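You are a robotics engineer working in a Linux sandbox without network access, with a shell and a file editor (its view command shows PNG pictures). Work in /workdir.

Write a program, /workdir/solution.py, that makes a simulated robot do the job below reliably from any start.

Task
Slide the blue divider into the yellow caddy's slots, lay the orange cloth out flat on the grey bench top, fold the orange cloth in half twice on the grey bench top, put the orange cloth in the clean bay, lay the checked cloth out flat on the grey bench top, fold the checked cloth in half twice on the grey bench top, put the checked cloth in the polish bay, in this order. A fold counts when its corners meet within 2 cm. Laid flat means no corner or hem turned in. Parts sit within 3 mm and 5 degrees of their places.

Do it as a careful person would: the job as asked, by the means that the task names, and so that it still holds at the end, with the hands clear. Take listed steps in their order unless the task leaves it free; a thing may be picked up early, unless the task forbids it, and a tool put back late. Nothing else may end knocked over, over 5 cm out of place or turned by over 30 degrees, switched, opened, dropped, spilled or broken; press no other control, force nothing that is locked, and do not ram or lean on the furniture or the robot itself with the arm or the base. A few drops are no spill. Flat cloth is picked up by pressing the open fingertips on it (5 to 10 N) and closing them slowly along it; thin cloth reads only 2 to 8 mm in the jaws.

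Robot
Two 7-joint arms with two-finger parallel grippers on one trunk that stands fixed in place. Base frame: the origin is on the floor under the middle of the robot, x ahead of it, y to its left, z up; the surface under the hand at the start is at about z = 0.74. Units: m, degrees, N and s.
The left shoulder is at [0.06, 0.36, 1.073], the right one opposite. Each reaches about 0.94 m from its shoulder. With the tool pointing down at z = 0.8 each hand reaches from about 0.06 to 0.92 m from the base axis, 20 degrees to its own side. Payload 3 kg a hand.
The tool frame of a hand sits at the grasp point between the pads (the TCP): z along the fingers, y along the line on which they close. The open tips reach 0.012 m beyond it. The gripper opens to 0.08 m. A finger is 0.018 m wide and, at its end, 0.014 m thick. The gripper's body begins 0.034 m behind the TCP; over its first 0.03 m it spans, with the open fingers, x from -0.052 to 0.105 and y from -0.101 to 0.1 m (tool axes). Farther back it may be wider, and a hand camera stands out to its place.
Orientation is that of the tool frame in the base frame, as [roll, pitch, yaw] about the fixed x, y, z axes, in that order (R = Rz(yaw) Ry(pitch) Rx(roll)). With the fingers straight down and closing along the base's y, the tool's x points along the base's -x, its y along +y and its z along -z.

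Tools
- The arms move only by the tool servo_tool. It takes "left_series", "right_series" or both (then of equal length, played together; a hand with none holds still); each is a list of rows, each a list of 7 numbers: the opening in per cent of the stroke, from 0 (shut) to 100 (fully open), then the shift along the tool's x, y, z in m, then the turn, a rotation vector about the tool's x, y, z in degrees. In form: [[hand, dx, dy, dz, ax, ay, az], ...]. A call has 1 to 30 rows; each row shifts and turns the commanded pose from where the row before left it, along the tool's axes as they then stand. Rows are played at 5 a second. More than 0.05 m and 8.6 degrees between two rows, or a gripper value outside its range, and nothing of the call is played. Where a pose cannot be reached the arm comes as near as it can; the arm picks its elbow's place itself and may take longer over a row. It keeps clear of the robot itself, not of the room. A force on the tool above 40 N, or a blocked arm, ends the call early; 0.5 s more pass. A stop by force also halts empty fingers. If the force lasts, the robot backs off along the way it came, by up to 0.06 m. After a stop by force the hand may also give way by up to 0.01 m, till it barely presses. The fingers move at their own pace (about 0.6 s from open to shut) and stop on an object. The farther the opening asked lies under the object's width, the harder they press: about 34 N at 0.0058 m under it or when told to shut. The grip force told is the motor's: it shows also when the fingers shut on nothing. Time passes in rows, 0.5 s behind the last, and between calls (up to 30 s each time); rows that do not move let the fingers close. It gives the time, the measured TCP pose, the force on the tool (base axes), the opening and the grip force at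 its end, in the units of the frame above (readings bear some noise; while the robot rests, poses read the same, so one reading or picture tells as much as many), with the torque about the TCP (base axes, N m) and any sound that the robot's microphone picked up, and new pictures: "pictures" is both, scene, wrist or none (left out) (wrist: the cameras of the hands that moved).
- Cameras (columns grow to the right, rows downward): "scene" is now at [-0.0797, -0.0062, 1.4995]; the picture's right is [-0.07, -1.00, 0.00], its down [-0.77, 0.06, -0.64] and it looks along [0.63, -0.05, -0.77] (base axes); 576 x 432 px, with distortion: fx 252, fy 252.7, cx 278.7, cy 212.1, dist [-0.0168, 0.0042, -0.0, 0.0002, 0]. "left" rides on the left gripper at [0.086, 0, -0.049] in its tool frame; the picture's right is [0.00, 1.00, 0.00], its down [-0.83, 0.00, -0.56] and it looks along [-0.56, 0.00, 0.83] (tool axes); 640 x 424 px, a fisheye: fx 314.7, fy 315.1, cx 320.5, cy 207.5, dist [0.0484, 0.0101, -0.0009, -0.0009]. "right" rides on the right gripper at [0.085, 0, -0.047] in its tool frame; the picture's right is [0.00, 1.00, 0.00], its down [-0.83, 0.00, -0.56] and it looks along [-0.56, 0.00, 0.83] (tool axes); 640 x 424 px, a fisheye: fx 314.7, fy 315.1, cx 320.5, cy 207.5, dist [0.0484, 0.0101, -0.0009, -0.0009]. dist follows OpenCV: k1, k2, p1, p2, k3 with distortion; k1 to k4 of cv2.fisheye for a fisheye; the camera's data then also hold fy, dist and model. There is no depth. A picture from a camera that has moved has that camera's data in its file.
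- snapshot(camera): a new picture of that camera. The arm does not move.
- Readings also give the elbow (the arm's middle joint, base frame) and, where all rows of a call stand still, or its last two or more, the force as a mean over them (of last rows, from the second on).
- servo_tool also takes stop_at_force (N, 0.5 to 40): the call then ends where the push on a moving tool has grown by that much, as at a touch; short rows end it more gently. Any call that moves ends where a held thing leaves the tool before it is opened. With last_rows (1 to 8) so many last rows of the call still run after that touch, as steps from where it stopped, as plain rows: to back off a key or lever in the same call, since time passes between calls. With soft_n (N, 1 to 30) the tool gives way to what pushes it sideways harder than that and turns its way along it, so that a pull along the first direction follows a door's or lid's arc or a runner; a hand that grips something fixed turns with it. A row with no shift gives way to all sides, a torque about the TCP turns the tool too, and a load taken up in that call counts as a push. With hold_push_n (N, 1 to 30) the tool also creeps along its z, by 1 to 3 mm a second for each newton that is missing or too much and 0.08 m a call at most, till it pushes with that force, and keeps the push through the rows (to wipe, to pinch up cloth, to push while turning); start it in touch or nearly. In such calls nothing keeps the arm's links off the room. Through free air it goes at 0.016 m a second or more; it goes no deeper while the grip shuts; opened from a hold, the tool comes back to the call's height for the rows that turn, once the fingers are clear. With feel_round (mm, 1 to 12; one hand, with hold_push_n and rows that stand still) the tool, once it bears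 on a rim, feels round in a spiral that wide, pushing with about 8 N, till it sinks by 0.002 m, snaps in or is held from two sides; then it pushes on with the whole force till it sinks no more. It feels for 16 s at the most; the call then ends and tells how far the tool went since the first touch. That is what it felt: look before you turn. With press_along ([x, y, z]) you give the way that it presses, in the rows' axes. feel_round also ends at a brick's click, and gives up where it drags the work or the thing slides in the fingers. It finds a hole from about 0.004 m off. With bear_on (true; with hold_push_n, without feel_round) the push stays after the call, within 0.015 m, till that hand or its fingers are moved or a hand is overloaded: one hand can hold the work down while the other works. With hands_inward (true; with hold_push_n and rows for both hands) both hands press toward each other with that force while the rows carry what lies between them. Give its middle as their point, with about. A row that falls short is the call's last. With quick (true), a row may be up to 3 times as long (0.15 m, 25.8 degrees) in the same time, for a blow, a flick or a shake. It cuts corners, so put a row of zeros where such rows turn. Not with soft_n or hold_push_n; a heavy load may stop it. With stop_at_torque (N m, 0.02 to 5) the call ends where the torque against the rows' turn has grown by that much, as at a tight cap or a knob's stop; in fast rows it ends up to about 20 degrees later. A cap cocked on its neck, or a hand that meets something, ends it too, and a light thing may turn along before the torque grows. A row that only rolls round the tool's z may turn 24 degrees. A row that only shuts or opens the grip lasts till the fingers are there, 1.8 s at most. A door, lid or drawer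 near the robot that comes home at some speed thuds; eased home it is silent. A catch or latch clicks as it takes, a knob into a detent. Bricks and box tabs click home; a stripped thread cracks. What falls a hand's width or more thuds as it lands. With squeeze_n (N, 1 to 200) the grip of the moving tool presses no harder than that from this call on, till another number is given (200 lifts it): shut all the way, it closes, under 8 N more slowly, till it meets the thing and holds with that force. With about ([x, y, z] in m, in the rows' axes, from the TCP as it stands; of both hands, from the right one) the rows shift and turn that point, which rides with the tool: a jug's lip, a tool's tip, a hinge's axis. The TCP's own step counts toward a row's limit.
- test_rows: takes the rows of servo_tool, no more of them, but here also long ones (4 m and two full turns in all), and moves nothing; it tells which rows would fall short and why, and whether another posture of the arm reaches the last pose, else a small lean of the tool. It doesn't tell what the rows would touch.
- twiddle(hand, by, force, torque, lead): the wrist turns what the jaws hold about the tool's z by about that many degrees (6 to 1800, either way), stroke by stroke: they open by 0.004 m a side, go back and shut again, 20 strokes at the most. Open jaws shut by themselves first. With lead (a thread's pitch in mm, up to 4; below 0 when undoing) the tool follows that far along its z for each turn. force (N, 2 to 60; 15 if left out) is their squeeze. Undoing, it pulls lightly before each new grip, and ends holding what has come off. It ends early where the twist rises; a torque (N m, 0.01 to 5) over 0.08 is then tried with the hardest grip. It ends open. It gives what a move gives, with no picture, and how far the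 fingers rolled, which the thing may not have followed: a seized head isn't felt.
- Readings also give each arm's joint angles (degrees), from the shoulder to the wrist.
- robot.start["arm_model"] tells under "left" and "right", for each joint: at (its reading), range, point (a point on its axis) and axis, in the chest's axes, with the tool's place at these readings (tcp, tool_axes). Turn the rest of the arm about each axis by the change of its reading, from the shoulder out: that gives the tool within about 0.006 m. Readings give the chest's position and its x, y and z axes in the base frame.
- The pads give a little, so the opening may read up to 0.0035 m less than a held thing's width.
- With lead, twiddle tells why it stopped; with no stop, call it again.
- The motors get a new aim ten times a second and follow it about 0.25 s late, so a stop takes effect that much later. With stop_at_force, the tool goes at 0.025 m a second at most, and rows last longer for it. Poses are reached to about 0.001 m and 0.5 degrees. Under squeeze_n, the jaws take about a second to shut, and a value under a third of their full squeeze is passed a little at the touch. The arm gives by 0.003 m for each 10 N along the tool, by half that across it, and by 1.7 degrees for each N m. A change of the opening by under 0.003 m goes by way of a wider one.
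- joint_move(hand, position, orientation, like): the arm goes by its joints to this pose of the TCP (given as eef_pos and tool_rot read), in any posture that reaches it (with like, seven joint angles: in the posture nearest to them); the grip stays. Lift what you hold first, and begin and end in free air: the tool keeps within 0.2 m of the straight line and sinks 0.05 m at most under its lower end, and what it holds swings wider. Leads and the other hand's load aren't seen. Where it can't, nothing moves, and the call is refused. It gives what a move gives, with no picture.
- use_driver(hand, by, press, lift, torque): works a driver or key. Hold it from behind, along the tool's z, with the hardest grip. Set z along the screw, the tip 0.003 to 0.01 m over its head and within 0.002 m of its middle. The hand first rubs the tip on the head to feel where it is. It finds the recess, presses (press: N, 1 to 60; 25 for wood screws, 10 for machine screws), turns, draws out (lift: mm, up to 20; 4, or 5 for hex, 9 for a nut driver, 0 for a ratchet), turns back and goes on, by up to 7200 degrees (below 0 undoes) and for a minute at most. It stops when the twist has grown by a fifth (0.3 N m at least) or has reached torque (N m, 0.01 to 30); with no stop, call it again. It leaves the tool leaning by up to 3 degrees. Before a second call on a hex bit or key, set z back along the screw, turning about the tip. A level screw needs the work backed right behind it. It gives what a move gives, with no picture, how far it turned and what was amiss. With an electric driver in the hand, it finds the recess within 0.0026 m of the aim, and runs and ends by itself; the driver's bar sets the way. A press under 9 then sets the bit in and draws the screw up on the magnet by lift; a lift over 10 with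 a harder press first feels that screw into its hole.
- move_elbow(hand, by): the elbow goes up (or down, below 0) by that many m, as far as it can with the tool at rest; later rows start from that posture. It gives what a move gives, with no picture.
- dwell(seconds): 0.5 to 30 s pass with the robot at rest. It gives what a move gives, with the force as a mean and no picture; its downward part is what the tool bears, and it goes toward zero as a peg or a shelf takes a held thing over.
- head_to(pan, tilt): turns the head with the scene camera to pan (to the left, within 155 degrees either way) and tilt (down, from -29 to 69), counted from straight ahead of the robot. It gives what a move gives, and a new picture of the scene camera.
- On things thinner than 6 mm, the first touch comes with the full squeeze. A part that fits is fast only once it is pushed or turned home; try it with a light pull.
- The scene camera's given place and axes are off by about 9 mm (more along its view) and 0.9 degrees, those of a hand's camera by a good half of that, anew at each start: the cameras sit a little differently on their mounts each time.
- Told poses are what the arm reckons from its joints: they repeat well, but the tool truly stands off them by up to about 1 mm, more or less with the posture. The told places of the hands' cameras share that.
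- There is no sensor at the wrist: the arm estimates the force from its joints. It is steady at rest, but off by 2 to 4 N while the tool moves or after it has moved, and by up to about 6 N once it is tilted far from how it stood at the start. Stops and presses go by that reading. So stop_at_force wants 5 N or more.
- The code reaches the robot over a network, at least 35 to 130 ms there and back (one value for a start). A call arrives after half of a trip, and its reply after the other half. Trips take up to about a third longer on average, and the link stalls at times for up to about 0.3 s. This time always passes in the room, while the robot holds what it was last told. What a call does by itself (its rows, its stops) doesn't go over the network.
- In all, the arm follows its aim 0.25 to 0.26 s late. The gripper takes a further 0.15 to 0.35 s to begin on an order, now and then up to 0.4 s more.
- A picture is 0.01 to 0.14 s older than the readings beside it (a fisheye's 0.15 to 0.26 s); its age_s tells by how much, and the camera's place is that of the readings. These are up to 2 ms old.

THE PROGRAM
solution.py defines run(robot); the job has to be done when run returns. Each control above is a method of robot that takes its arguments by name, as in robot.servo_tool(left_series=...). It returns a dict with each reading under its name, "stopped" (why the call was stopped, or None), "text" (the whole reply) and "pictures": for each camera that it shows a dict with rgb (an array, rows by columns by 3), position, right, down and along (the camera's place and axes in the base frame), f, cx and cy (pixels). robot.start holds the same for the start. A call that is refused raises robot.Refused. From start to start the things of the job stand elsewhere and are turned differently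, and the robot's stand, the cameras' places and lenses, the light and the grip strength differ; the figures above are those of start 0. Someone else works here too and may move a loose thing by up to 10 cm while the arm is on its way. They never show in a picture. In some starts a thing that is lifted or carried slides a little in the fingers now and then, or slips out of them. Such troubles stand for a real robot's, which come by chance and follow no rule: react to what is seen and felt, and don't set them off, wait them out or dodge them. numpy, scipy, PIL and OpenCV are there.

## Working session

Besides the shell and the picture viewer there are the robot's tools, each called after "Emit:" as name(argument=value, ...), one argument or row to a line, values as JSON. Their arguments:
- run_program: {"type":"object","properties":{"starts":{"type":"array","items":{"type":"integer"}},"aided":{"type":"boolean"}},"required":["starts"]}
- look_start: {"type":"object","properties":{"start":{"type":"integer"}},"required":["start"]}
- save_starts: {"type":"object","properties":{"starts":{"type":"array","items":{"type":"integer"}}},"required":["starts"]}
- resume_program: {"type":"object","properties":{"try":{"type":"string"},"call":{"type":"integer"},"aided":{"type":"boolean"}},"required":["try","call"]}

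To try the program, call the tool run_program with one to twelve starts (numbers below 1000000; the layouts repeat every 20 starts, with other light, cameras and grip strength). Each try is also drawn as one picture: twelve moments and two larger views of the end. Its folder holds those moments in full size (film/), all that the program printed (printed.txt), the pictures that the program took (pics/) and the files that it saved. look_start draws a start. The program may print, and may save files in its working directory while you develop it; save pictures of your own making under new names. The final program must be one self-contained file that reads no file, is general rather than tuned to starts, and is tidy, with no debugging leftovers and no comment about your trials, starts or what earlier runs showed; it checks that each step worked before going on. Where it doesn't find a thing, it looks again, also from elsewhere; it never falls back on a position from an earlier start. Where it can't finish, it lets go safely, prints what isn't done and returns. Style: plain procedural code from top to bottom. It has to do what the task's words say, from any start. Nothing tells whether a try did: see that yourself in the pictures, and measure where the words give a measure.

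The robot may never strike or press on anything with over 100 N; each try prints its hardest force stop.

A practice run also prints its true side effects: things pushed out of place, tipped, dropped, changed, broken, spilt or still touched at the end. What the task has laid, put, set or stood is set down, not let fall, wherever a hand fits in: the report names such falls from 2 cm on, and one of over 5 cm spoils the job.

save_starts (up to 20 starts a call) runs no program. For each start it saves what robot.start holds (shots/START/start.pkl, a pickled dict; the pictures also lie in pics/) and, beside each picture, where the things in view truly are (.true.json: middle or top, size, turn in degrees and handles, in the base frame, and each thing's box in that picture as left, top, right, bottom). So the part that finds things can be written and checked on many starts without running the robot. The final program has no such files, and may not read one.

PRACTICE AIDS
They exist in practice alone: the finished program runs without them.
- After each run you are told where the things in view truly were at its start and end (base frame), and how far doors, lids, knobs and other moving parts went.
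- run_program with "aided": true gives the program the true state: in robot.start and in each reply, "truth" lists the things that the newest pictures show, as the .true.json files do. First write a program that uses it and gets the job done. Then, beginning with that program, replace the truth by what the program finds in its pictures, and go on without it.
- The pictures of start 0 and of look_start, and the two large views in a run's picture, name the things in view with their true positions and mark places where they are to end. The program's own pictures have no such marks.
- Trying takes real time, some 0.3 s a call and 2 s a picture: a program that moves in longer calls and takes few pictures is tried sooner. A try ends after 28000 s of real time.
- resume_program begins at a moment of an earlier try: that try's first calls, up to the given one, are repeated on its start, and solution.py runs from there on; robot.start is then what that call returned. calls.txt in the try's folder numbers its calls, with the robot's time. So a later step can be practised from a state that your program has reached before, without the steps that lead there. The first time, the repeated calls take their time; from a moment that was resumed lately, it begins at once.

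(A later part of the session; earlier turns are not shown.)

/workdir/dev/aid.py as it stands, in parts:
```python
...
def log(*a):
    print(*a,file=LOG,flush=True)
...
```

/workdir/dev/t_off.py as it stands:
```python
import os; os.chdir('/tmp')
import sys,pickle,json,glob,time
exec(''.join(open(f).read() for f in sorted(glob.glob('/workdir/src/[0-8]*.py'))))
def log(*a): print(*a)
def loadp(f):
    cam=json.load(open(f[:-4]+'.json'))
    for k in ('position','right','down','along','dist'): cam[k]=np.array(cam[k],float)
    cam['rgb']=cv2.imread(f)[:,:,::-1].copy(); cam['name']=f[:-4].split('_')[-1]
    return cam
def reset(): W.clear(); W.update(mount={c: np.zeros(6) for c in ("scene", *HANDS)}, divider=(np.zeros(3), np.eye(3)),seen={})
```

```bash
cd /workdir && for k in 4 6; do echo "=== $k"; sed -n '/divider done/,$p' runs/007_start$k/log.txt | grep -v "^look\|^hung\|^laid\|^touch" | cut -c1-210; done
```

```text
=== 4
divider done True
   SHORT [[0.0, 0.001, 0.001, 0.1, 0.2, 0.0], [0.046, 0.034, 0.0, 0.1, 0.2, 0.0]] head pan, tilt: [-10.7, 50.3]
    seen che [[744, -353, 744], [733, -242, 743], [680, -193, 744], [653, -366, 745]] open 0.27 top 0.796 sides [112, 72, 175, 92]
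pinch #52 t=76(166) | R [0.6894, -0.3057, 0.7567] F[-4.6, -2.4, 9.1] w3.2 elb -0.35
    seen ora [[439, -339, 741], [400, -256, 741], [488, -233, 741], [535, -401, 741]] open 0.3 top 0.792 sides [92, 91, 174, 114]
pinch #61 t=99(227) | L [0.4828, -0.2553, 0.7569] F[0.7, 0.2, 10.2] w2.9 | R [0.5199, -0.3871, 0.756] F[-0.8, 1.8, 8.4] w2.6 elb -0.40
taut 0.232 #65 t=105(252) | L [0.5077, -0.0179, 1.0568] F[-0.7, 0.7, -2.8] w2.9 | R [0.5088, -0.252, 1.0562] F[-2.1, 1.7, -2.7] w2.2 elb -0.35
    hang ora [[285, -258, 832], [271, -16, 826], [293, -5, 1016], [282, -264, 1000]] open 0.15 top 1.043 sides [242, 192, 260, 168]
   STOP call 68 stopped in row 16 (left hand): the force on the tool passed its limit at 40 N (the readings are from after the stop); the commanded pose is now the me
   SHORT [[0.035, 0.0, 0.024, 0.3, 0.4, 0.3], [0.033, 0.002, 0.026, 0.1, 0.3, 0.5]] stopped in row 16 (left hand): the force on the tool passed its limit at 40 N (the readings are from after the stop); the comm
   STOP call 69 stopped in row 2 (left hand): the force on the tool passed its limit at 40 N (the readings are from after the stop); the commanded pose is now the mea
   SHORT [[0.026, 0.001, 0.021, 0.7, 1.1, 0.5], [0.025, 0.0, 0.019, 0.1, 0.2, 0.9]] stopped in row 2 (left hand): the force on the tool passed its limit at 40 N (the readings are from after the stop); the comma
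    seen ora [[411, -250, 742], [407, -9, 741], [625, 4, 743], [604, -263, 741]] open 0.7 top 0.779 sides [241, 218, 268, 193]
state share 0.69 corners [ 4. 20. 59. 56.] sides 54 true [ 9. 36. 62. 55.] rect [0.236 0.262] open 0.7
VARIANT {'alpha': -45, 'op': 0.04, 'ins': (0.026, 0.026), 'lean': 15, 'taut': 0, 'brush': 0, 'rel': 1} held (3, 2)
pinch #77 t=135(316) | L [0.4369, -0.041, 0.756] F[-3.0, 0.1, 13.2] w0.0 | R [0.4303, -0.2172, 0.7554] F[-6.9, 0.9, 30.0] w2.9 elb -0.38
    seen ora [[423, -263, 741], [399, -21, 743], [624, 4, 741], [600, -265, 741]] open 0.71 top 0.766 sides [243, 226, 270, 177]
state share 0.70 corners [ 7. 22. 65. 49.] sides 52 true [13. 36. 69. 46.] rect [0.264 0.234] open 0.71
VARIANT {'alpha': 45, 'op': 0.04, 'ins': (0.024, 0.024), 'lean': 15, 'taut': 0, 'brush': 0.1, 'rel': 2} held (3, 2)
pinch #85 t=156(349) | L [0.4265, -0.0508, 0.756] F[-0.9, -1.0, 7.8] w2.6 | R [0.4395, -0.2296, 0.7557] F[-0.8, 0.8, 8.5] w2.6 elb -0.36
   SHORT [[0.02, 0.001, 0.009, 0.3, 0.0, 0.3], [0.0, 0.001, 0.0, 0.1, 0.3, 0.2]] stops so far: 2, the hardest at 40 N
   SHORT [[0.019, 0.001, 0.009, 0.2, 0.0, 0.2], [0.0, 0.0, 0.001, 0.0, 0.0, 0.2]] stops so far: 2, the hardest at 40 N
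    hang ora [[728, -247, 989], [715, -35, 994], [761, 15, 798], [764, -257, 798]] open 0.24 top 1.031 sides [212, 207, 272, 195]
    seen ora [[328, -254, 741], [346, -22, 741], [598, 2, 747], [590, -273, 741]] open 0.92 top 0.76 sides [233, 253, 275, 263]
state share 0.90 corners [ 4. 13. 22. 36.] sides 25 true [ 2. 10. 18. 31.] rect [0.276 0.272] open 0.92
VARIANT {'alpha': 45, 'op': 0.05, 'ins': (0.014, 0.014), 'lean': 15, 'taut': 0, 'brush': 0, 'rel': 0} held (0, 1)
pinch #100 t=188(417) | L [0.5825, -0.0201, 0.7559] F[-1.9, -8.5, 9.3] w2.6 | R [0.5744, -0.2528, 0.7553] F[-1.4, 6.9, 8.8] w2.6 elb -0.14
    hang ora [[340, -262, 791], [343, 2, 795], [336, -17, 1019], [332, -255, 1014]] open 0.16 top 1.031 sides [264, 225, 238, 223]
   SHORT [[0.005, 0.011, 0.001, 0.4, 1.0, 0.5], [0.001, 0.013, 0.002, 0.2, 0.6, 1.0]] stops so far: 2, the hardest at 40 N
    seen ora [[395, -264, 743], [394, 3, 747], [655, 1, 749], [639, -250, 741]] open 0.96 top 0.757 sides [267, 261, 252, 244]
state share 0.95 corners [17. 24.  6.  8.] sides 12 true [14. 33.  2.  5.] rect [0.27  0.274] open 0.96
VARIANT {'alpha': 0, 'op': 0.05, 'ins': (0.005, 0.016), 'lean': 15, 'taut': 0, 'brush': 0.1, 'rel': 1} held (3, 2)
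pinch #113 t=216(481) | L [0.4031, -0.019, 0.756] F[-3.6, -0.1, 13.2] w6.1 | R [0.403, -0.2462, 0.7554] F[-2.5, 0.0, 3.3] w2.6 elb -0.40
    hang ora [[739, -265, 1024], [740, -11, 1044], [730, 4, 780], [720, -255, 792]] open 0.11 top 1.044 sides [255, 265, 259, 233]
pressed #119 t=226(522) | L [0.344, -0.0217, 0.7565] F[-0.9, -0.9, 1.9] w2.6 | R [0.3454, -0.2485, 0.7555] F[-2.0, 0.7, 3.0] w2.6 elb -0.41
   STOP call 122 stopped in row 3 (right hand): the arm was blocked (forearm on something outside); the commanded pose is now the measured one
   SHORT [[0.163, 0.322, 0.149, 44.7, 15.3, 0.3], [0.195, 0.1, 0.323, 90.7, 38.3, 0.3]] stopped in row 3 (right hand): the arm was blocked (forearm on something outside); the commanded pose is now the measured 
   STOP call 124 stopped in row 2 (right hand): the arm was blocked (forearm on something outside); the commanded pose is now the measured one
   SHORT [[0.164, 0.323, 0.141, 44.8, 15.5, 0.3], [0.174, 0.089, 0.315, 90.9, 38.0, 0.4]] stopped in row 2 (right hand): the arm was blocked (forearm on something outside); the commanded pose is now the measure
   STOP call 126 stopped in row 2 (right hand): the arm was blocked (forearm on something outside); the commanded pose is now the measured one
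   SHORT [[0.164, 0.323, 0.136, 44.6, 15.6, 0.3], [0.175, 0.094, 0.308, 91.1, 37.9, 0.3]] stopped in row 2 (right hand): the arm was blocked (forearm on something outside); the commanded pose is now the measure
    seen ora [[344, -268, 741], [327, -4, 754], [587, 7, 747], [586, -259, 741]] open 0.95 top 0.757 sides [265, 260, 266, 242]
state share 0.94 corners [ 8. 15. 24. 15.] sides 18 true [ 4. 10. 23. 15.] rect [0.268 0.276] open 0.95
VARIANT {'alpha': 0, 'op': 0.05, 'ins': (0.022, 0.016), 'lean': 15, 'taut': 0, 'brush': 0.1, 'rel': 2} held (0, 1)
pinch #133 t=253(575) | L [0.5626, -0.0157, 0.7562] F[-1.3, -5.6, 8.5] w2.6 | R [0.5597, -0.2398, 0.7558] F[-0.8, 1.2, 8.0] w2.2 elb -0.19
   STOP call 136 stopped in row 6 (right hand): the force on the tool passed its limit at 40 N (the readings are from after the stop); the commanded pose is now the me
   SHORT [[0.137, 0.005, 0.056, 0.4, 0.5, 0.1], [0.138, 0.005, 0.058, 0.5, 0.2, 0.1]] stopped in row 6 (right hand): the force on the tool passed its limit at 40 N (the readings are from after the stop); the co
   STOP call 137 stopped in row 1 (right hand): the arm was blocked (forearm on something outside); the commanded pose is now the measured one
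   SHORT [[0.137, 0.004, 0.057, 0.6, 0.4, 0.4], [0.138, 0.004, 0.058, 0.5, 0.4, 0.1]] stopped in row 1 (right hand): the arm was blocked (forearm on something outside); the commanded pose is now the measured on
    hang ora [[383, -248, 741], [396, 13, 741], [418, 10, 950], [430, -264, 935]] open 0.14 top 0.968 sides [261, 210, 275, 200]
   STOP call 139 stopped in row 2 (right hand): the arm was blocked (forearm on something outside); the commanded pose is now the measured one
   SHORT [[0.212, 0.003, 0.206, 0.4, 0.5, 0.3], [0.21, 0.005, 0.202, 0.4, 0.1, 0.0]] stopped in row 2 (right hand): the arm was blocked (forearm on something outside); the commanded pose is now the measured one
    seen ora [[395, -258, 741], [411, 11, 754], [657, -1, 743], [652, -264, 741]] open 0.89 top 0.767 sides [270, 247, 263, 257]
state share 0.88 corners [27. 20.  7.  7.] sides 36 true [22. 15.  4.  7.] rect [0.275 0.257] open 0.89
FOLD1 0.06
pinch #149 t=283(644) | L [0.5416, -0.0154, 0.7562] F[0.3, -5.2, 7.4] w2.6 | R [0.5305, -0.2429, 0.7557] F[-2.8, 1.7, 8.7] w2.6 elb -0.18
    hang ora [[676, -270, 766], [671, -5, 761], [688, 4, 764], [678, -270, 762]] open 0.08 top 0.898 sides [265, 19, 274, 4]
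    seen ora [[555, -269, 746], [555, 0, 741], [552, 4, 752], [557, -268, 747]] open 0.51 top 0.752 sides [269, 12, 272, 2]
state share 0.48 corners [6. 5. 4. 4.] sides 3 true [  3.   2. 136. 133.] rect [0.277 0.134] open 0.51
PAIRS1 [  2.  12. 268. 269. 272. 273.]
pinch #161 t=308(701) | R [0.4887, -0.1337, 0.7543] F[-2.4, 1.1, 9.7] w2.9 elb -0.15
    hang ora [[691, -75, 747], [677, -77, 747], [657, -76, 759], [691, -78, 759]] open 0.09 top 0.899 sides [14, 23, 34, 12]
    seen ora [[561, -75, 749], [558, -82, 745], [514, -76, 741], [550, -77, 751]] open 0.25 top 0.767 sides [9, 45, 37, 11]
state share 0.26 corners [6. 7. 3. 2.] sides 6 true [  8. 125. 162.  97.] rect [0.136 0.15 ] open 0.25
PAIRS2 [ 9. 11. 11. 37. 45. 48.]
   STOP call 170 stopped in row 11 (right hand): the arm was blocked (forearm on something outside); the commanded pose is now the measured one
   SHORT [[0.019, 0.114, 0.109, 12.6, 0.2, 0.5], [0.011, 0.047, 0.031, 12.0, 6.3, 0.3]] stopped in row 11 (right hand): the arm was blocked (forearm on something outside); the commanded pose is now the measured
end #170 t=327(740) | L [0.449, -0.0202, 0.8913] F[-0.7, -3.2, -0.8] w59.5 | R [0.5163, -0.2529, 1.0831] F[-4.0, 0.4, -2.5] w80.0 elb -0.48
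=== 6
divider done True
   SHORT [[0.0, 0.0, 0.0, 0.0, 0.1, 0.1], [0.056, 0.04, 0.0, 0.2, 0.2, 0.2]] head pan, tilt: [-4.7, 49.5]
    seen che [[744, -303, 744], [733, -192, 743], [680, -143, 744], [653, -316, 745]] open 0.27 top 0.796 sides [112, 72, 175, 92]
pinch #44 t=65(146) | R [0.6889, -0.2547, 0.7568] F[-0.4, -2.8, 9.2] w7.7 elb -0.33
    seen ora [[439, -289, 741], [400, -206, 741], [488, -183, 741], [535, -351, 741]] open 0.3 top 0.792 sides [92, 91, 174, 114]
pinch #53 t=85(198) | L [0.4832, -0.203, 0.7555] F[-2.4, 0.8, 9.5] w2.6 | R [0.5194, -0.3373, 0.7563] F[0.7, 0.4, 9.1] w2.4 elb -0.38
taut 0.226 #57 t=91(228) | L [0.5088, 0.0295, 1.0565] F[-2.3, -2.3, 0.1] w2.6 | R [0.5081, -0.1982, 1.0565] F[-0.8, 2.1, -0.6] w2.4 elb -0.35
    hang ora [[265, -209, 831], [229, 17, 836], [285, 63, 1034], [286, -201, 999]] open 0.16 top 1.043 sides [229, 211, 266, 169]
   STOP call 60 stopped in row 16 (left hand): the force on the tool passed its limit at 40 N (the readings are from after the stop); the commanded pose is now the me
   SHORT [[0.032, 0.001, 0.023, 0.3, 0.3, 0.3], [0.032, 0.001, 0.023, 0.3, 0.2, 0.3]] stopped in row 16 (left hand): the force on the tool passed its limit at 40 N (the readings are from after the stop); the co
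    seen ora [[422, -198, 742], [432, 48, 741], [652, 66, 752], [616, -191, 743]] open 0.69 top 0.779 sides [246, 221, 260, 194]
state share 0.68 corners [20.  7. 38. 66.] sides 51 true [15. 33. 50. 61.] rect [0.258 0.246] open 0.69
VARIANT {'alpha': 45, 'op': 0.04, 'ins': (0.024, 0.024), 'lean': 15, 'taut': 0, 'brush': 0, 'rel': 0} held (3, 2)
pinch #69 t=121(303) | L [0.4565, 0.0179, 0.755] F[-3.0, -1.4, 8.4] w2.9 | R [0.4428, -0.1672, 0.7558] F[0.1, 0.8, 6.0] w2.6 elb -0.29
    hang ora [[633, -192, 994], [646, 17, 985], [644, 50, 780], [646, -212, 779]] open 0.16 top 1.014 sides [210, 208, 262, 216]
    seen ora [[333, -217, 744], [342, 34, 741], [605, 37, 749], [589, -219, 741]] open 0.96 top 0.755 sides [251, 263, 257, 256]
state share 0.94 corners [ 5. 15. 17. 16.] sides 14 true [ 5. 22. 16. 12.] rect [0.273 0.273] open 0.96
VARIANT {'alpha': 45, 'op': 0.05, 'ins': (0.014, 0.014), 'lean': 15, 'taut': 0, 'brush': 0.1, 'rel': 1} held (0, 1)
pinch #82 t=150(360) | L [0.5896, 0.0209, 0.7547] F[-4.3, -4.8, 10.3] w1.9 | R [0.5808, -0.2113, 0.7552] F[-1.2, 4.2, 6.2] w2.6 elb -0.35
    hang ora [[261, -234, 793], [285, 29, 780], [290, 26, 1017], [286, -199, 1012]] open 0.17 top 1.033 sides [264, 237, 225, 223]
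pressed #88 t=159(388) | L [0.6318, 0.0335, 0.7549] F[-1.2, -2.1, 5.2] w1.9 | R [0.6339, -0.2038, 0.7558] F[-2.9, 0.8, 2.6] w2.6 elb -0.10
    seen ora [[402, -243, 744], [383, 24, 742], [642, 35, 753], [644, -209, 741]] open 0.97 top 0.762 sides [268, 259, 244, 244]
state share 0.96 corners [16. 27.  8.  9.] sides 11 true [18. 35.  4.  4.] rect [0.273 0.275] open 0.97
VARIANT {'alpha': 0, 'op': 0.05, 'ins': (0.005, 0.016), 'lean': 15, 'taut': 0, 'brush': 0.1, 'rel': 2} held (3, 2)
pinch #96 t=180(423) | L [0.3949, 0.0044, 0.7551] F[-3.8, 3.0, 13.4] w3.1 | R [0.4098, -0.2222, 0.7559] F[-0.4, -0.5, 5.3] w2.4 elb -0.15
    hang ora [[739, -203, 1041], [741, 33, 1047], [726, 37, 779], [742, -215, 800]] open 0.11 top 1.047 sides [236, 268, 253, 241]
    seen ora [[321, -211, 758], [324, 41, 761], [589, 34, 753], [576, -229, 741]] open 0.97 top 0.761 sides [252, 265, 264, 256]
state share 0.95 corners [ 9.  8. 19. 11.] sides 15 true [11.  4. 16. 17.] rect [0.275 0.272] open 0.97
VARIANT {'alpha': 0, 'op': 0.05, 'ins': (0.022, 0.016), 'lean': 15, 'taut': 0, 'brush': 0, 'rel': 0} held (0, 1)
pinch #110 t=213(489) | L [0.5651, 0.0194, 0.7557] F[-2.8, -0.5, 8.3] w4.3 | R [0.5525, -0.2063, 0.7558] F[-1.8, 2.5, 8.0] w4.6 elb -0.14
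    hang ora [[343, -233, 804], [321, 25, 779], [332, 48, 1015], [334, -217, 991]] open 0.12 top 1.024 sides [260, 237, 266, 188]
    seen ora [[407, -222, 754], [401, 42, 754], [658, 44, 749], [614, -217, 744]] open 0.89 top 0.764 sides [264, 257, 265, 207]
state share 0.88 corners [24. 41.  8.  4.] sides 39 true [19. 66.  4.  6.] rect [0.256 0.276] open 0.89
VARIANT {'alpha': 0, 'op': 0.04, 'ins': (0.032, 0.016), 'lean': 15, 'taut': 0, 'brush': 0, 'rel': 1} held (3, 2)
   STOP call 123 stopped in row 1 (right hand): the force on the tool passed its limit at 40 N (the readings are from after the stop); the commanded pose is now the me
pinch #123 t=240(567) | L [0.4353, 0.0265, 0.7555] F[-0.5, -1.4, 2.5] w2.9 | R [0.444, -0.2043, 0.7552] F[-6.5, 1.2, 27.3] w2.9 elb -0.14
    hang ora [[640, -220, 973], [645, 50, 968], [634, 51, 779], [603, -212, 792]] open 0.14 top 1.009 sides [270, 189, 265, 185]
pressed #129 t=249(595) | L [0.3725, 0.0341, 0.7591] F[-0.8, -0.6, 4.8] w2.9 | R [0.3737, -0.2012, 0.7571] F[-0.5, 0.6, 4.3] w2.9 elb -0.16
    seen ora [[393, -207, 741], [398, 51, 741], [589, 52, 749], [593, -218, 741]] open 0.83 top 0.753 sides [258, 191, 270, 200]
state share 0.82 corners [ 7.  7. 58. 41.] sides 51 true [ 5.  3. 74. 78.] rect [0.233 0.279] open 0.83
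FOLD1 0.04
pinch #137 t=272(636) | L [0.4591, 0.0315, 0.7552] F[-0.9, -4.1, 7.3] w2.6 | R [0.4565, -0.1993, 0.7559] F[-0.9, -0.5, 2.2] w2.6 elb -0.18
    hang ora [[680, -213, 766], [695, 54, 762], [699, 53, 765], [685, -216, 765]] open 0.09 top 0.896 sides [267, 5, 269, 6]
    seen ora [[552, -220, 742], [560, 52, 742], [556, 52, 748], [558, -219, 741]] open 0.52 top 0.752 sides [272, 7, 271, 6]
state share 0.49 corners [6. 8. 3. 2.] sides 3 true [  3.   5. 126. 130.] rect [0.138 0.278] open 0.52
PAIRS1 [  6.   7. 271. 271. 272. 272.]
pinch #149 t=299(700) | R [0.4949, -0.0828, 0.7543] F[1.5, -0.9, 8.5] w2.9 elb -0.14
    hang ora [[599, -175, 741], [546, -108, 744], [670, -42, 754], [678, -46, 753]] open 0.17 top 0.896 sides [85, 141, 9, 152]
    seen ora [[612, -161, 741], [521, -128, 743], [551, -59, 745], [550, -35, 746]] open 0.26 top 0.784 sides [97, 75, 24, 141]
state share 0.25 corners [36.  1. 44.  3.] sides 37 true [ 46.  26.  56. 101.] rect [0.129 0.219] open 0.26
PAIRS2 [ 24.  75.  97.  97. 119. 141.]
pinch #161 t=324(759) | L [0.501, -0.0931, 0.757] F[-0.1, -0.2, 7.6] w7.2 elb -0.25
    hang ora [[678, 177, 832], [655, 155, 836], [574, 201, 850], [596, 205, 873]] open 0.15 top 0.963 sides [32, 94, 32, 96]
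in bay #164 t=334(802) | L [0.619, 0.2018, 0.7794] F[-0.6, -0.9, -0.1] w6.2 elb -0.25
    stowed ora [[672, 319, 745], [636, 282, 748], [553, 277, 745], [569, 273, 747]] open 0.23 top 0.792 sides [52, 83, 17, 113]
PAIRS3 [ 17.  52.  68.  83. 113. 126.]
end #168 t=344(825) | L [0.6774, 0.2513, 0.9999] F[-1.2, -1.5, -1.0] w79.9 | R [0.5037, -0.248, 1.0518] F[-0.1, -0.8, -0.1] w79.9 elb -0.25
```

```bash
cd /workdir && W=300 C=6 python3 dev/mont.py 007:4 'top*.png' && cp view/m.png view/m1.png && W=300 C=6 python3 dev/mont.py 007:6 'top*.png' && python3 -c "
from PIL import Image
a=Image.open('view/m1.png');b=Image.open('view/m.png');c=Image.new('RGB',(max(a.width,b.width),a.height+b.height));c.paste(a,(0,0));c.paste(b,(0,a.height));c.save('view/m.png');print(c.size)"
```

```text
10
10
(1800, 792)
```

View /workdir/view/m.png

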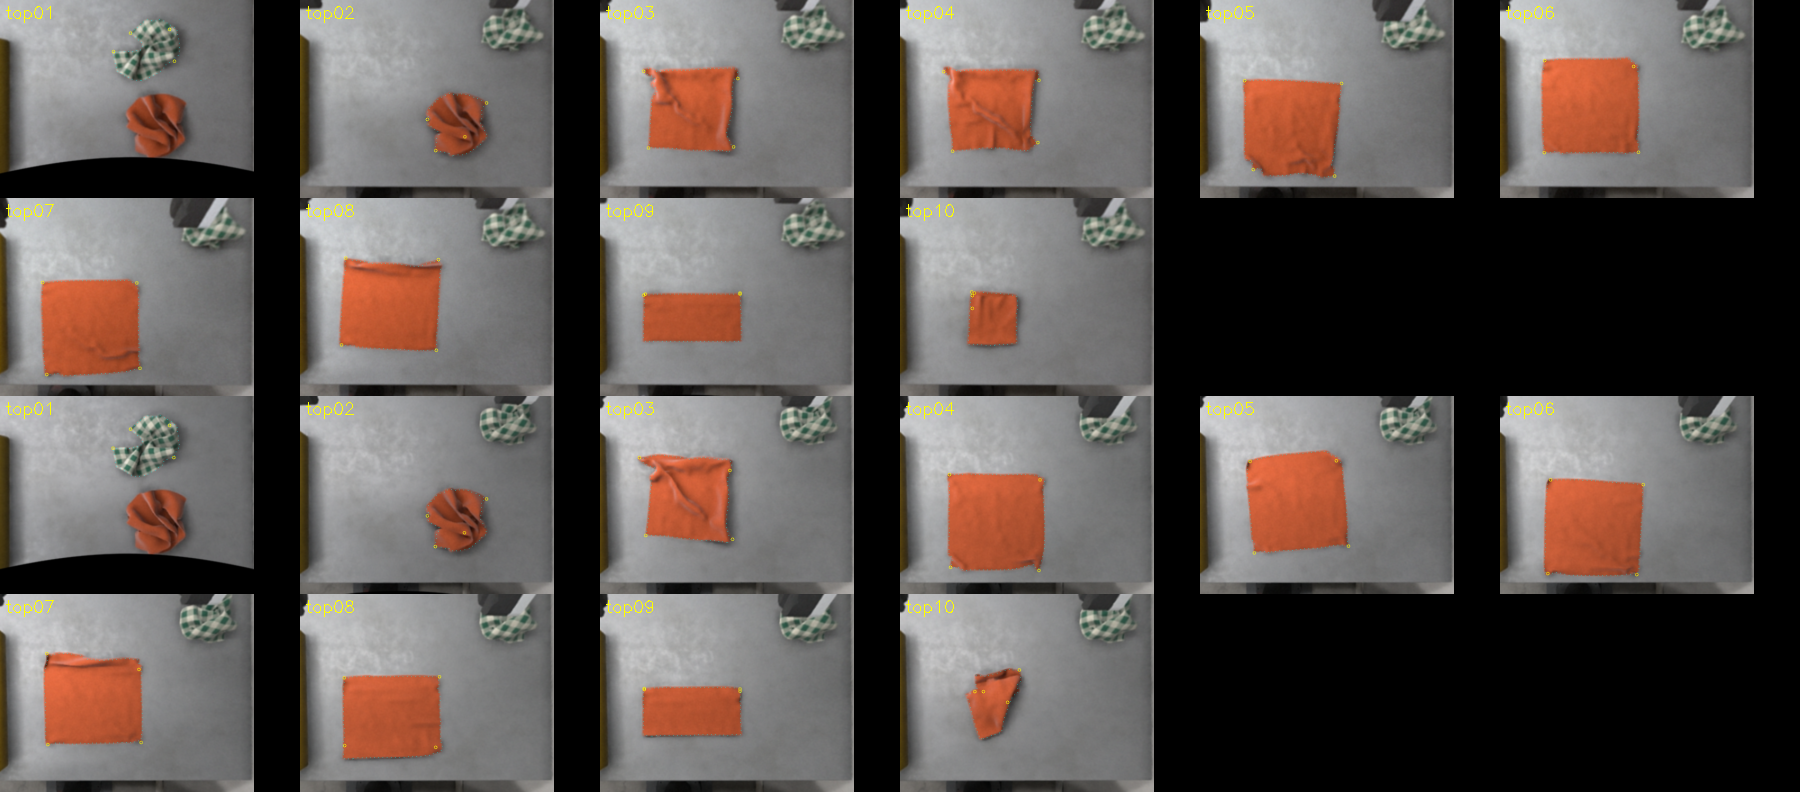

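```bash
cd /workdir && ls runs/007_start1 runs/007_start1/film; sed -n '46,55p' runs/007_start1/calls.txt | cut -c1-400; W=600 C=3 python3 dev/mont.py 007:1 'film/*' >/dev/null; python3 -c "
from PIL import Image
a=Image.open('view/m.png');print(a.size); a.crop((0,a.height//2,a.width,a.height)).save('view/m.png')"
```

```text
runs/007_start1:
calls.txt
film
film.png
log.txt
pics
printed.txt
solution.py
top01.pkl
top01.png
top02.pkl
top02.png
top03.pkl
top03.png
top04.pkl
top04.png

runs/007_start1/film:
00_0s.png
01_6s.png
02_20s.png
03_27s.png
04_34s.png
05_46s.png
06_54s.png
07_66s.png
08_72s.png
09_77s.png
10_89s.png
11_91s.png
46 75.6 s servo_tool
47 75.6 s snapshot
48 77.2 s servo_tool
49 77.3 s snapshot
50 82.6 s servo_tool
51 84.5 s servo_tool
52 89.1 s servo_tool
53 89.1 s snapshot
54 91.0 s servo_tool
55 91.1 s snapshot
(1800, 1588)
```

View /workdir/view/m.png

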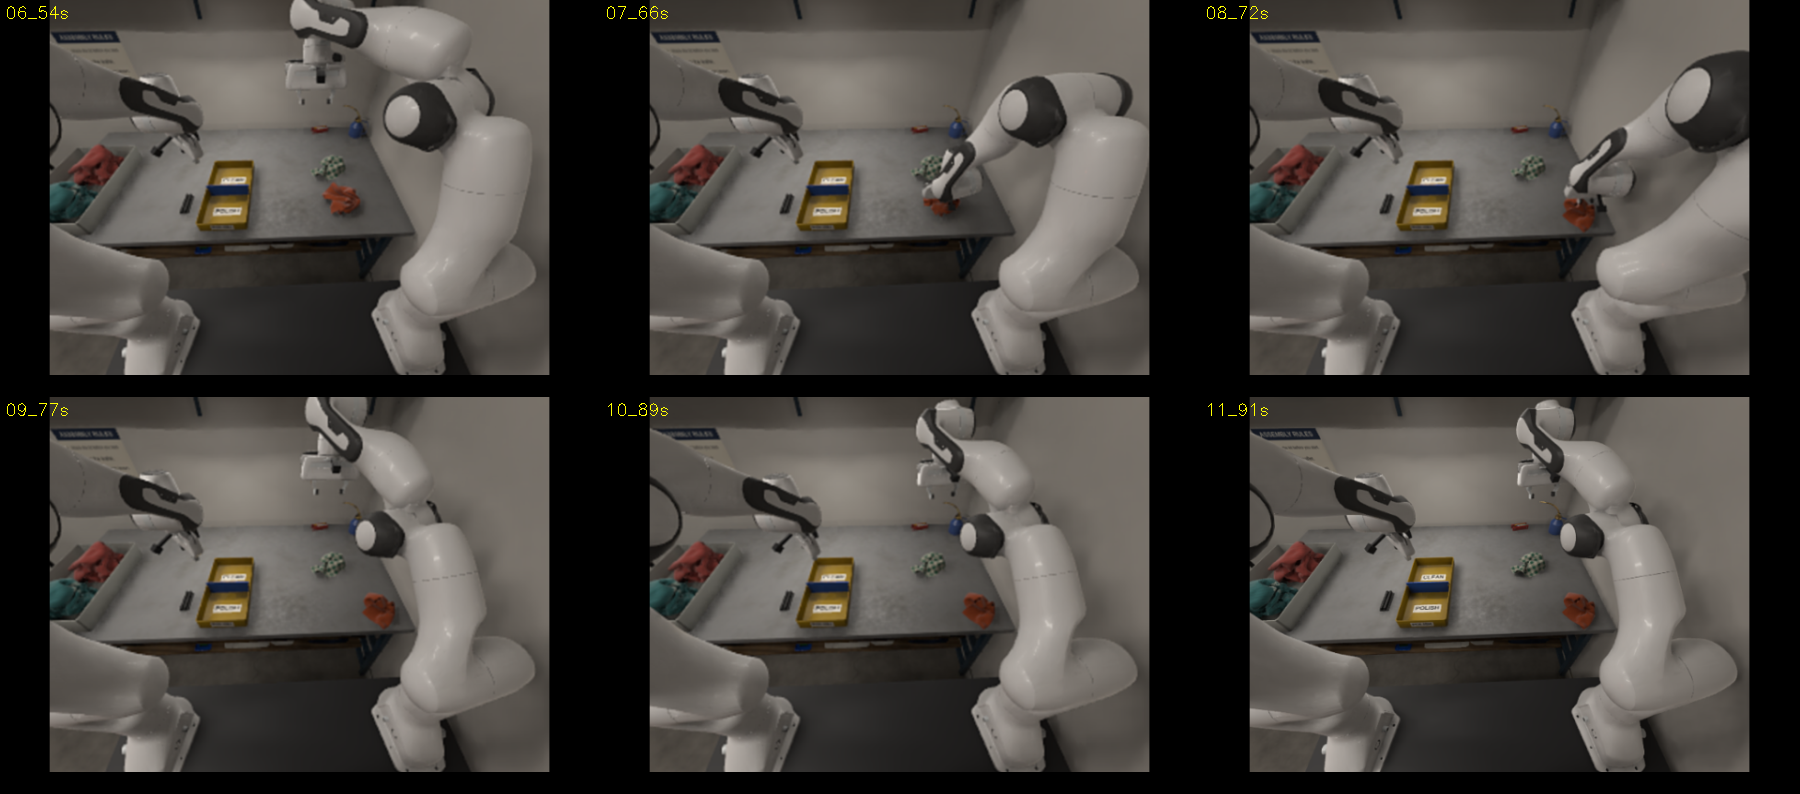

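```bash
cd /workdir && python3 - <<'E'
import re,ast
for k in (0,2,4,6,8,10):
    L=open(f'runs/007_start{k}/log.txt').read().split('divider done')[1].split('\n')
    v=None;w='';stops=0
    for l in L:
        if l.startswith('VARIANT'):
            v=ast.literal_eval(l[8:l.index('}')+1]);held=l[l.index('held'):];stops=0
        elif l.startswith('pinch'): w=re.findall(r' w([\d.]+)',l)
        elif 'STOP' in l: stops+=1
        elif l.startswith('state'):
            print(k,(v['alpha'],v['op'],v['ins'],'br',v['brush'],'rel',v['rel'],held) if v else 'first',w,'stops',stops,re.sub(r'sides \d+','',l[6:]).replace('.','') ) ; v=None
        elif l.startswith(('FOLD','PAIRS')): print(k,l)
E
```

```text
0 first ['3.0', '2.2'] stops 3 share 075 corners [64 46 21  3]  true [77 69 20  2] rect [0236 0265] open 075
0 (0, 0.05, (0.022, 0.016), 'br', 0.1, 'rel', 0, 'held (3, 2)') ['2.4', '2.4'] stops 0 share 087 corners [33 32  5  6]  true [33 30 25  7] rect [0246 0274] open 087
0 (0, 0.04, (0.032, 0.016), 'br', 0.1, 'rel', 1, 'held (0, 1)') ['2.4', '2.4'] stops 2 share 087 corners [33 32  4  7]  true [33 30 25  7] rect [0247 0274] open 087
0 (-45, 0.04, (0.026, 0.026), 'br', 0, 'rel', 2, 'held (0, 1)') ['2.4', '2.4'] stops 1 share 087 corners [33 31  4  7]  true [33 30 25  7] rect [0246 0276] open 087
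0 (45, 0.04, (0.024, 0.024), 'br', 0.1, 'rel', 0, 'held (0, 1)') ['0.0', '1.9'] stops 0 share 085 corners [40 36  3  6]  true [38 33 26  5] rect [0244 0272] open 086
0 (45, 0.05, (0.014, 0.014), 'br', 0.1, 'rel', 1, 'held (0, 1)') ['2.4', '2.4'] stops 0 share 095 corners [27 23  6  7]  true [27 30  3  0] rect [0272 0272] open 097
0 FOLD1 0.04
0 first ['2.2', '2.2'] stops 0 share 049 corners [6 6 4 3]  true [  1   3 127 131] rect [0138 0278] open 05
0 PAIRS1 [  5.  11. 263. 265. 271. 273.]
0 first ['1.9'] stops 0 share 027 corners [18  8 36  3]  true [12 88 88 91] rect [0145 0215] open 028
0 PAIRS2 [  4.  93.  96. 149. 204. 207.]
2 first ['2.5', '2.2'] stops 1 share 066 corners [72 52  6 41]  true [86 84 20 40] rect [0268 0223] open 069
2 (0, 0.04, (0.032, 0.016), 'br', 0, 'rel', 2, 'held (3, 2)') ['2.2', '2.1'] stops 0 share 076 corners [ 3 16 38 43]  true [ 2  8 59 83] rect [0263 0262] open 078
2 (-45, 0.04, (0.026, 0.026), 'br', 0, 'rel', 0, 'held (0, 1)') ['2.2', '2.9'] stops 0 share 080 corners [41 24  5 32]  true [42 36 24 29] rect [0266 0244] open 083
2 (45, 0.04, (0.024, 0.024), 'br', 0, 'rel', 1, 'held (3, 2)') ['2.5', '0.0'] stops 0 share 081 corners [ 8 40 34 10]  true [ 5 45 55  8] rect [0266 0246] open 083
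2 (45, 0.05, (0.014, 0.014), 'br', 0.1, 'rel', 2, 'held (3, 2)') ['2.7', '4.2'] stops 0 share 084 corners [ 3 23 47 26]  true [ 3 24 64 24] rect [0266 0258] open 087
2 (0, 0.05, (0.005, 0.016), 'br', 0, 'rel', 0, 'held (0, 1)') ['2.2', '2.9'] stops 3 share 079 corners [44 19 13 44]  true [40 26 29 44] rect [0254 026 ] open 082
4 first ['2.9', '2.6'] stops 2 share 069 corners [ 4 20 59 56]  true [ 9 36 62 55] rect [0236 0262] open 07
4 (-45, 0.04, (0.026, 0.026), 'br', 0, 'rel', 1, 'held (3, 2)') ['0.0', '2.9'] stops 0 share 070 corners [ 7 22 65 49]  true [13 36 69 46] rect [0264 0234] open 071
4 (45, 0.04, (0.024, 0.024), 'br', 0.1, 'rel', 2, 'held (3, 2)') ['2.6', '2.6'] stops 0 share 090 corners [ 4 13 22 36]  true [ 2 10 18 31] rect [0276 0272] open 092
4 (45, 0.05, (0.014, 0.014), 'br', 0, 'rel', 0, 'held (0, 1)') ['2.6', '2.6'] stops 0 share 095 corners [17 24  6  8]  true [14 33  2  5] rect [027  0274] open 096
4 (0, 0.05, (0.005, 0.016), 'br', 0.1, 'rel', 1, 'held (3, 2)') ['6.1', '2.6'] stops 3 share 094 corners [ 8 15 24 15]  true [ 4 10 23 15] rect [0268 0276] open 095
4 (0, 0.05, (0.022, 0.016), 'br', 0.1, 'rel', 2, 'held (0, 1)') ['2.6', '2.2'] stops 3 share 088 corners [27 20  7  7]  true [22 15  4  7] rect [0275 0257] open 089
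4 FOLD1 0.06
4 first ['2.6', '2.6'] stops 3 share 048 corners [6 5 4 4]  true [  3   2 136 133] rect [0277 0134] open 051
4 PAIRS1 [  2.  12. 268. 269. 272. 273.]
4 first ['2.9'] stops 3 share 026 corners [6 7 3 2]  true [  8 125 162  97] rect [0136 015 ] open 025
4 PAIRS2 [ 9. 11. 11. 37. 45. 48.]
6 first ['2.6', '2.4'] stops 1 share 068 corners [20  7 38 66]  true [15 33 50 61] rect [0258 0246] open 069
6 (45, 0.04, (0.024, 0.024), 'br', 0, 'rel', 0, 'held (3, 2)') ['2.9', '2.6'] stops 0 share 094 corners [ 5 15 17 16]  true [ 5 22 16 12] rect [0273 0273] open 096
6 (45, 0.05, (0.014, 0.014), 'br', 0.1, 'rel', 1, 'held (0, 1)') ['1.9', '2.6'] stops 0 share 096 corners [16 27  8  9]  true [18 35  4  4] rect [0273 0275] open 097
6 (0, 0.05, (0.005, 0.016), 'br', 0.1, 'rel', 2, 'held (3, 2)') ['3.1', '2.4'] stops 0 share 095 corners [ 9  8 19 11]  true [11  4 16 17] rect [0275 0272] open 097
6 (0, 0.05, (0.022, 0.016), 'br', 0, 'rel', 0, 'held (0, 1)') ['4.3', '4.6'] stops 0 share 088 corners [24 41  8  4]  true [19 66  4  6] rect [0256 0276] open 089
6 (0, 0.04, (0.032, 0.016), 'br', 0, 'rel', 1, 'held (3, 2)') ['2.9', '2.9'] stops 1 share 082 corners [ 7  7 58 41]  true [ 5  3 74 78] rect [0233 0279] open 083
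6 FOLD1 0.04
6 first ['2.6', '2.6'] stops 1 share 049 corners [6 8 3 2]  true [  3   5 126 130] rect [0138 0278] open 052
6 PAIRS1 [  6.   7. 271. 271. 272. 272.]
6 first ['2.9'] stops 1 share 025 corners [36  1 44  3]  true [ 46  26  56 101] rect [0129 0219] open 026
6 PAIRS2 [ 24.  75.  97.  97. 119. 141.]
6 PAIRS3 [ 17.  52.  68.  83. 113. 126.]
8 first ['3.2', '2.4'] stops 2 share 069 corners [49 56 36  3]  true [53 78 33  3] rect [0232 0258] open 072
8 (45, 0.05, (0.014, 0.014), 'br', 0, 'rel', 2, 'held (3, 2)') ['2.4', '3.2'] stops 0 share 090 corners [10 20 39 18]  true [ 8 17 40 12] rect [027 027] open 091
8 (0, 0.05, (0.005, 0.016), 'br', 0.1, 'rel', 0, 'held (0, 1)') ['2.1', '2.4'] stops 4 share 089 corners [20 31 15 21]  true [23 25 10 32] rect [0277 0258] open 091
8 (0, 0.05, (0.022, 0.016), 'br', 0.1, 'rel', 1, 'held (3, 2)') ['2.4', '2.8'] stops 1 share 086 corners [11  8 43 32]  true [10  3 60 44] rect [0274 0258] open 088
8 (0, 0.04, (0.032, 0.016), 'br', 0, 'rel', 2, 'held (0, 1)') ['2.1', '2.1'] stops 3 share 075 corners [ 4  4 66 74]  true [40 35 65 96] rect [028  0215] open 076
8 (-45, 0.04, (0.026, 0.026), 'br', 0, 'rel', 0, 'held (3, 2)') ['0.0', '2.1'] stops 1 share 074 corners [ 2  5 59 72]  true [38 40 57 93] rect [028  0216] open 076
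10 first ['3.1', '2.3'] stops 1 share 068 corners [ 5 27 59 56]  true [ 9 42 61 55] rect [0258 023 ] open 07
10 (0, 0.05, (0.005, 0.016), 'br', 0, 'rel', 1, 'held (3, 2)') ['2.3', '2.0'] stops 0 share 021 corners [218  99   4 126]  true [13 26  3 13] rect [0177 0148] open 097
10 first ['2.3', '2.0'] stops 0 share 020 corners [239 100   4 127]  true [13 26  3 13] rect [0176 0148] open 097
```

```bash
cd /workdir && ls runs/007_start11/pics | head -40 | tr '\n' ' '; python3 - <<'E'
from PIL import Image
import glob
ims=[]
for k in (11,0,10):
    fs=sorted(glob.glob(f'runs/007_start{k}/pics/*left.png'))
    print([f[-12:] for f in fs[:14]])
    ims+= [Image.open(fs[i]) for i in (6,7,9)]
c=Image.new('RGB',(640*3,424*3))
for i,im in enumerate(ims): c.paste(im,(640*(i%3),424*(i//3)))
c.save('view/m.png')
E
```

```text
000_left.json 000_left.png 000_right.json 000_right.png 000_scene.json 000_scene.png 002_left.json 002_left.png 003_right.json 003_right.png 006_left.json 006_left.png 007_right.json 007_right.png 009_left.json 009_left.png 010_right.json 010_right.png 013_left.json 013_left.png 016_left.json 016_left.png 018_left.json 018_left.png 024_left.json 024_left.png 026_left.json 026_left.png 029_left.json 029_left.png 031_left.json 031_left.png 033_left.json 033_left.png 037_left.json 037_left.png 041_left.json 041_left.png 043_left.json 043_left.png ['000_left.png', '002_left.png', '006_left.png', '009_left.png', '013_left.png', '016_left.png', '018_left.png', '024_left.png', '026_left.png', '029_left.png', '031_left.png', '033_left.png', '037_left.png', '041_left.png']
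['000_left.png', '002_left.png', '006_left.png', '009_left.png', '013_left.png', '016_left.png', '018_left.png', '024_left.png', '026_left.png', '029_left.png', '031_left.png', '033_left.png', '037_left.png', '039_left.png']
['000_left.png', '002_left.png', '006_left.png', '009_left.png', '013_left.png', '016_left.png', '018_left.png', '024_left.png', '026_left.png', '029_left.png', '031_left.png', '033_left.png', '037_left.png', '040_left.png']
```

View /workdir/view/m.png

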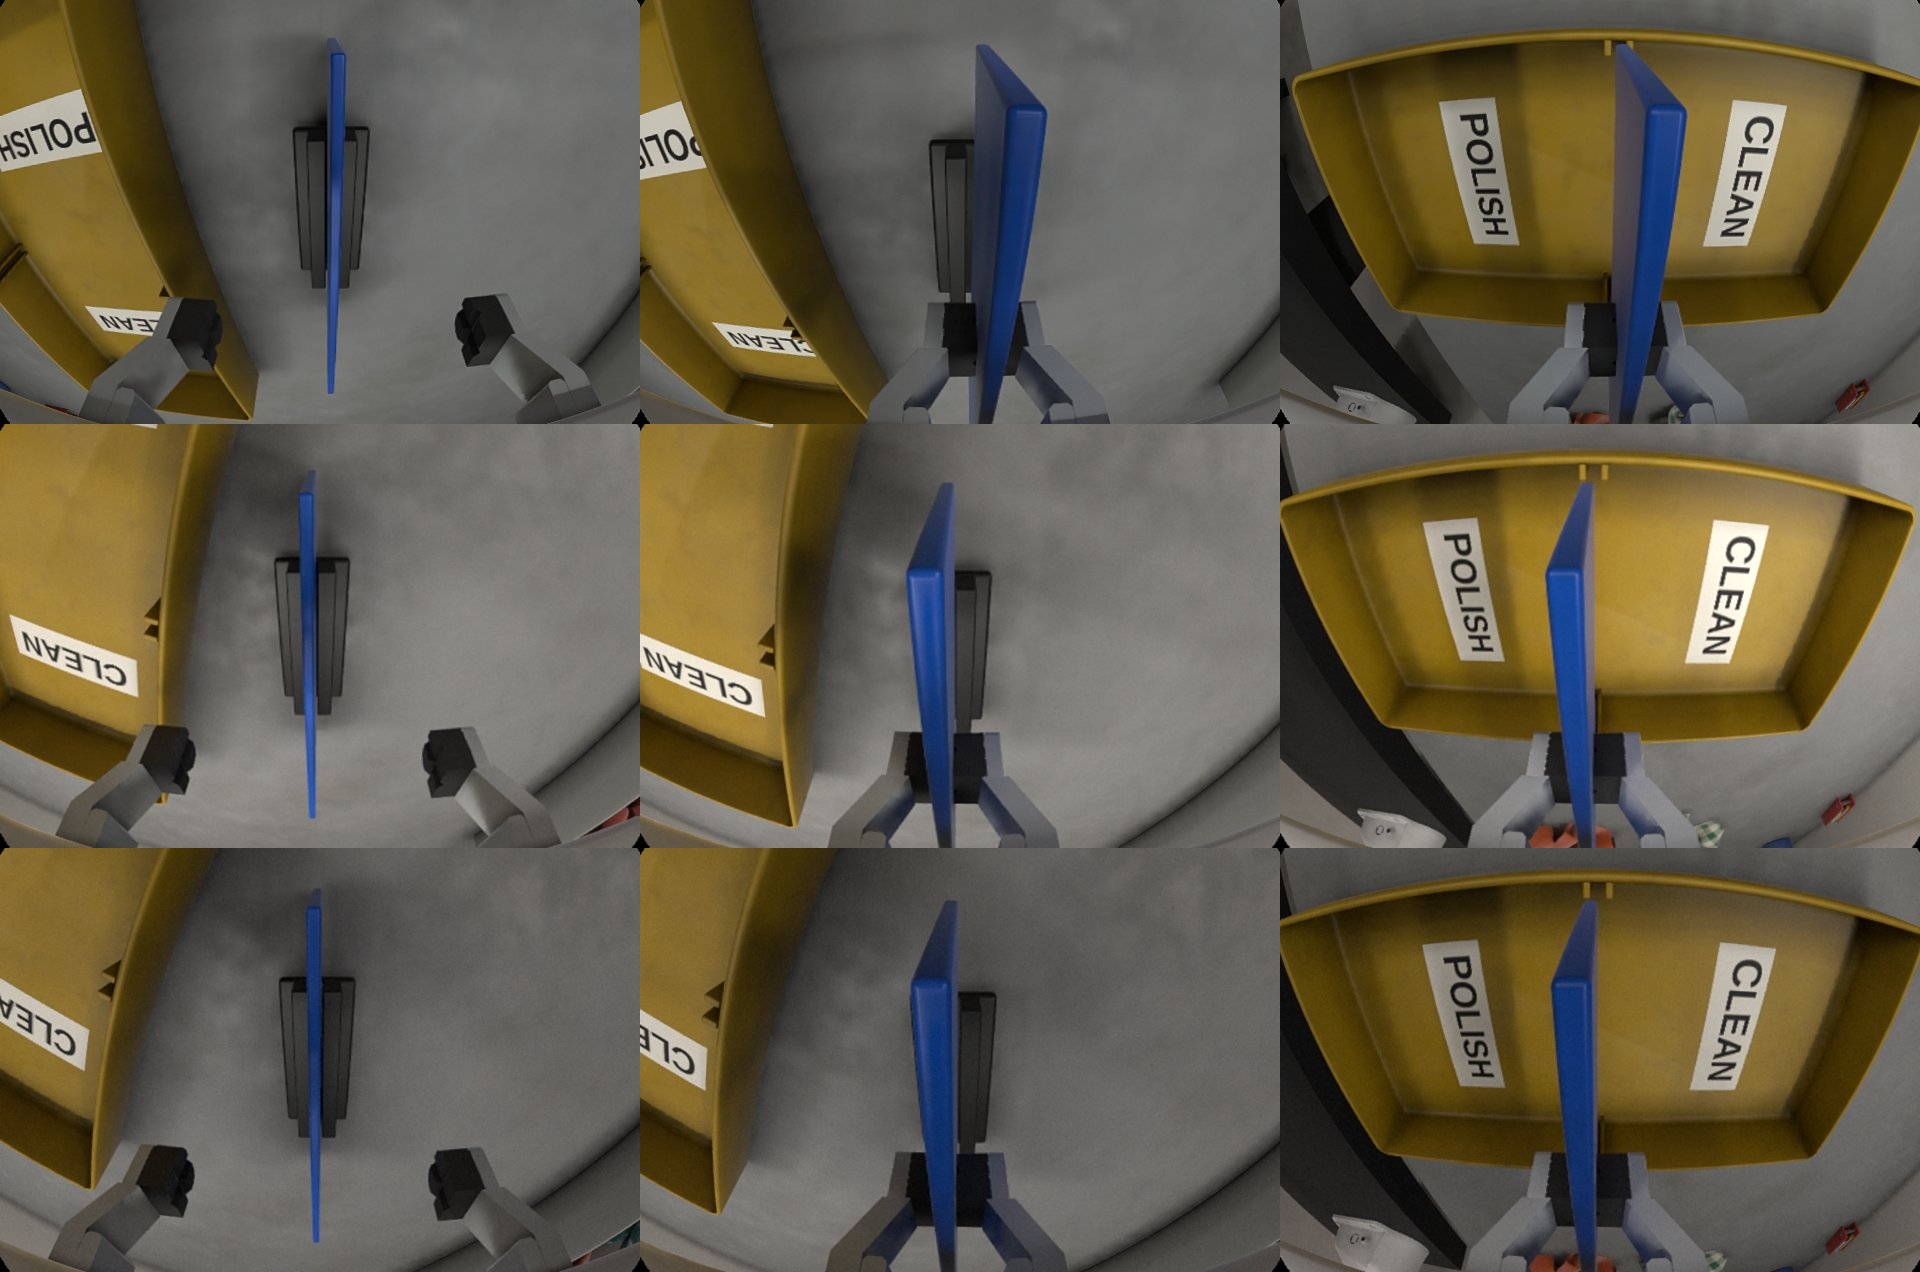

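```bash
cd /workdir && cat dev/t_zoom.py && python3 dev/t_zoom.py 007:4:5 007:4:6 007:4:7 007:6:4 007:6:5 007:6:6 007:0:8 007:10:4
```

```text
exec(open('/workdir/dev/t_off.py').read())
out=[]
for a in sys.argv[1:]:
    r,s,k=a.split(':')
    D=pickle.load(open('/workdir/runs/%03d_start%s/top%02d.pkl'%(int(r),s,int(k)),'rb')); reset(); W.update(D['W'])
    c=(D['outline'].min(0)+D['outline'].max(0))/2; h=float(os.environ.get('H',0.17)); cell=2*h/float(os.environ.get('W',480))
    v,_=top_view(W['picture'],(c[0]-h,c[0]+h-cell/2),(c[1]-h,c[1]+h-cell/2),BENCH+0.003,cell)
    v=np.clip(v/np.percentile(v,95)*230,0,255).astype(np.uint8)[:,:,::-1].copy()
    for p in D['truth']['own_corners']: cv2.circle(v,(int((p[1]-c[1]+h)/cell),int((p[0]-c[0]+h)/cell)),4,(0,255,255),1)
    v=v[::-1,::-1].copy(); cv2.putText(v,a,(4,14),0,0.45,(255,255,255),1); out.append(v)
C=int(os.environ.get('C',4))
while len(out)%C: out.append(out[0]*0)
cv2.imwrite('/workdir/view/m.png',np.vstack([np.hstack(out[i:i+C]) for i in range(0,len(out),C)]))
```

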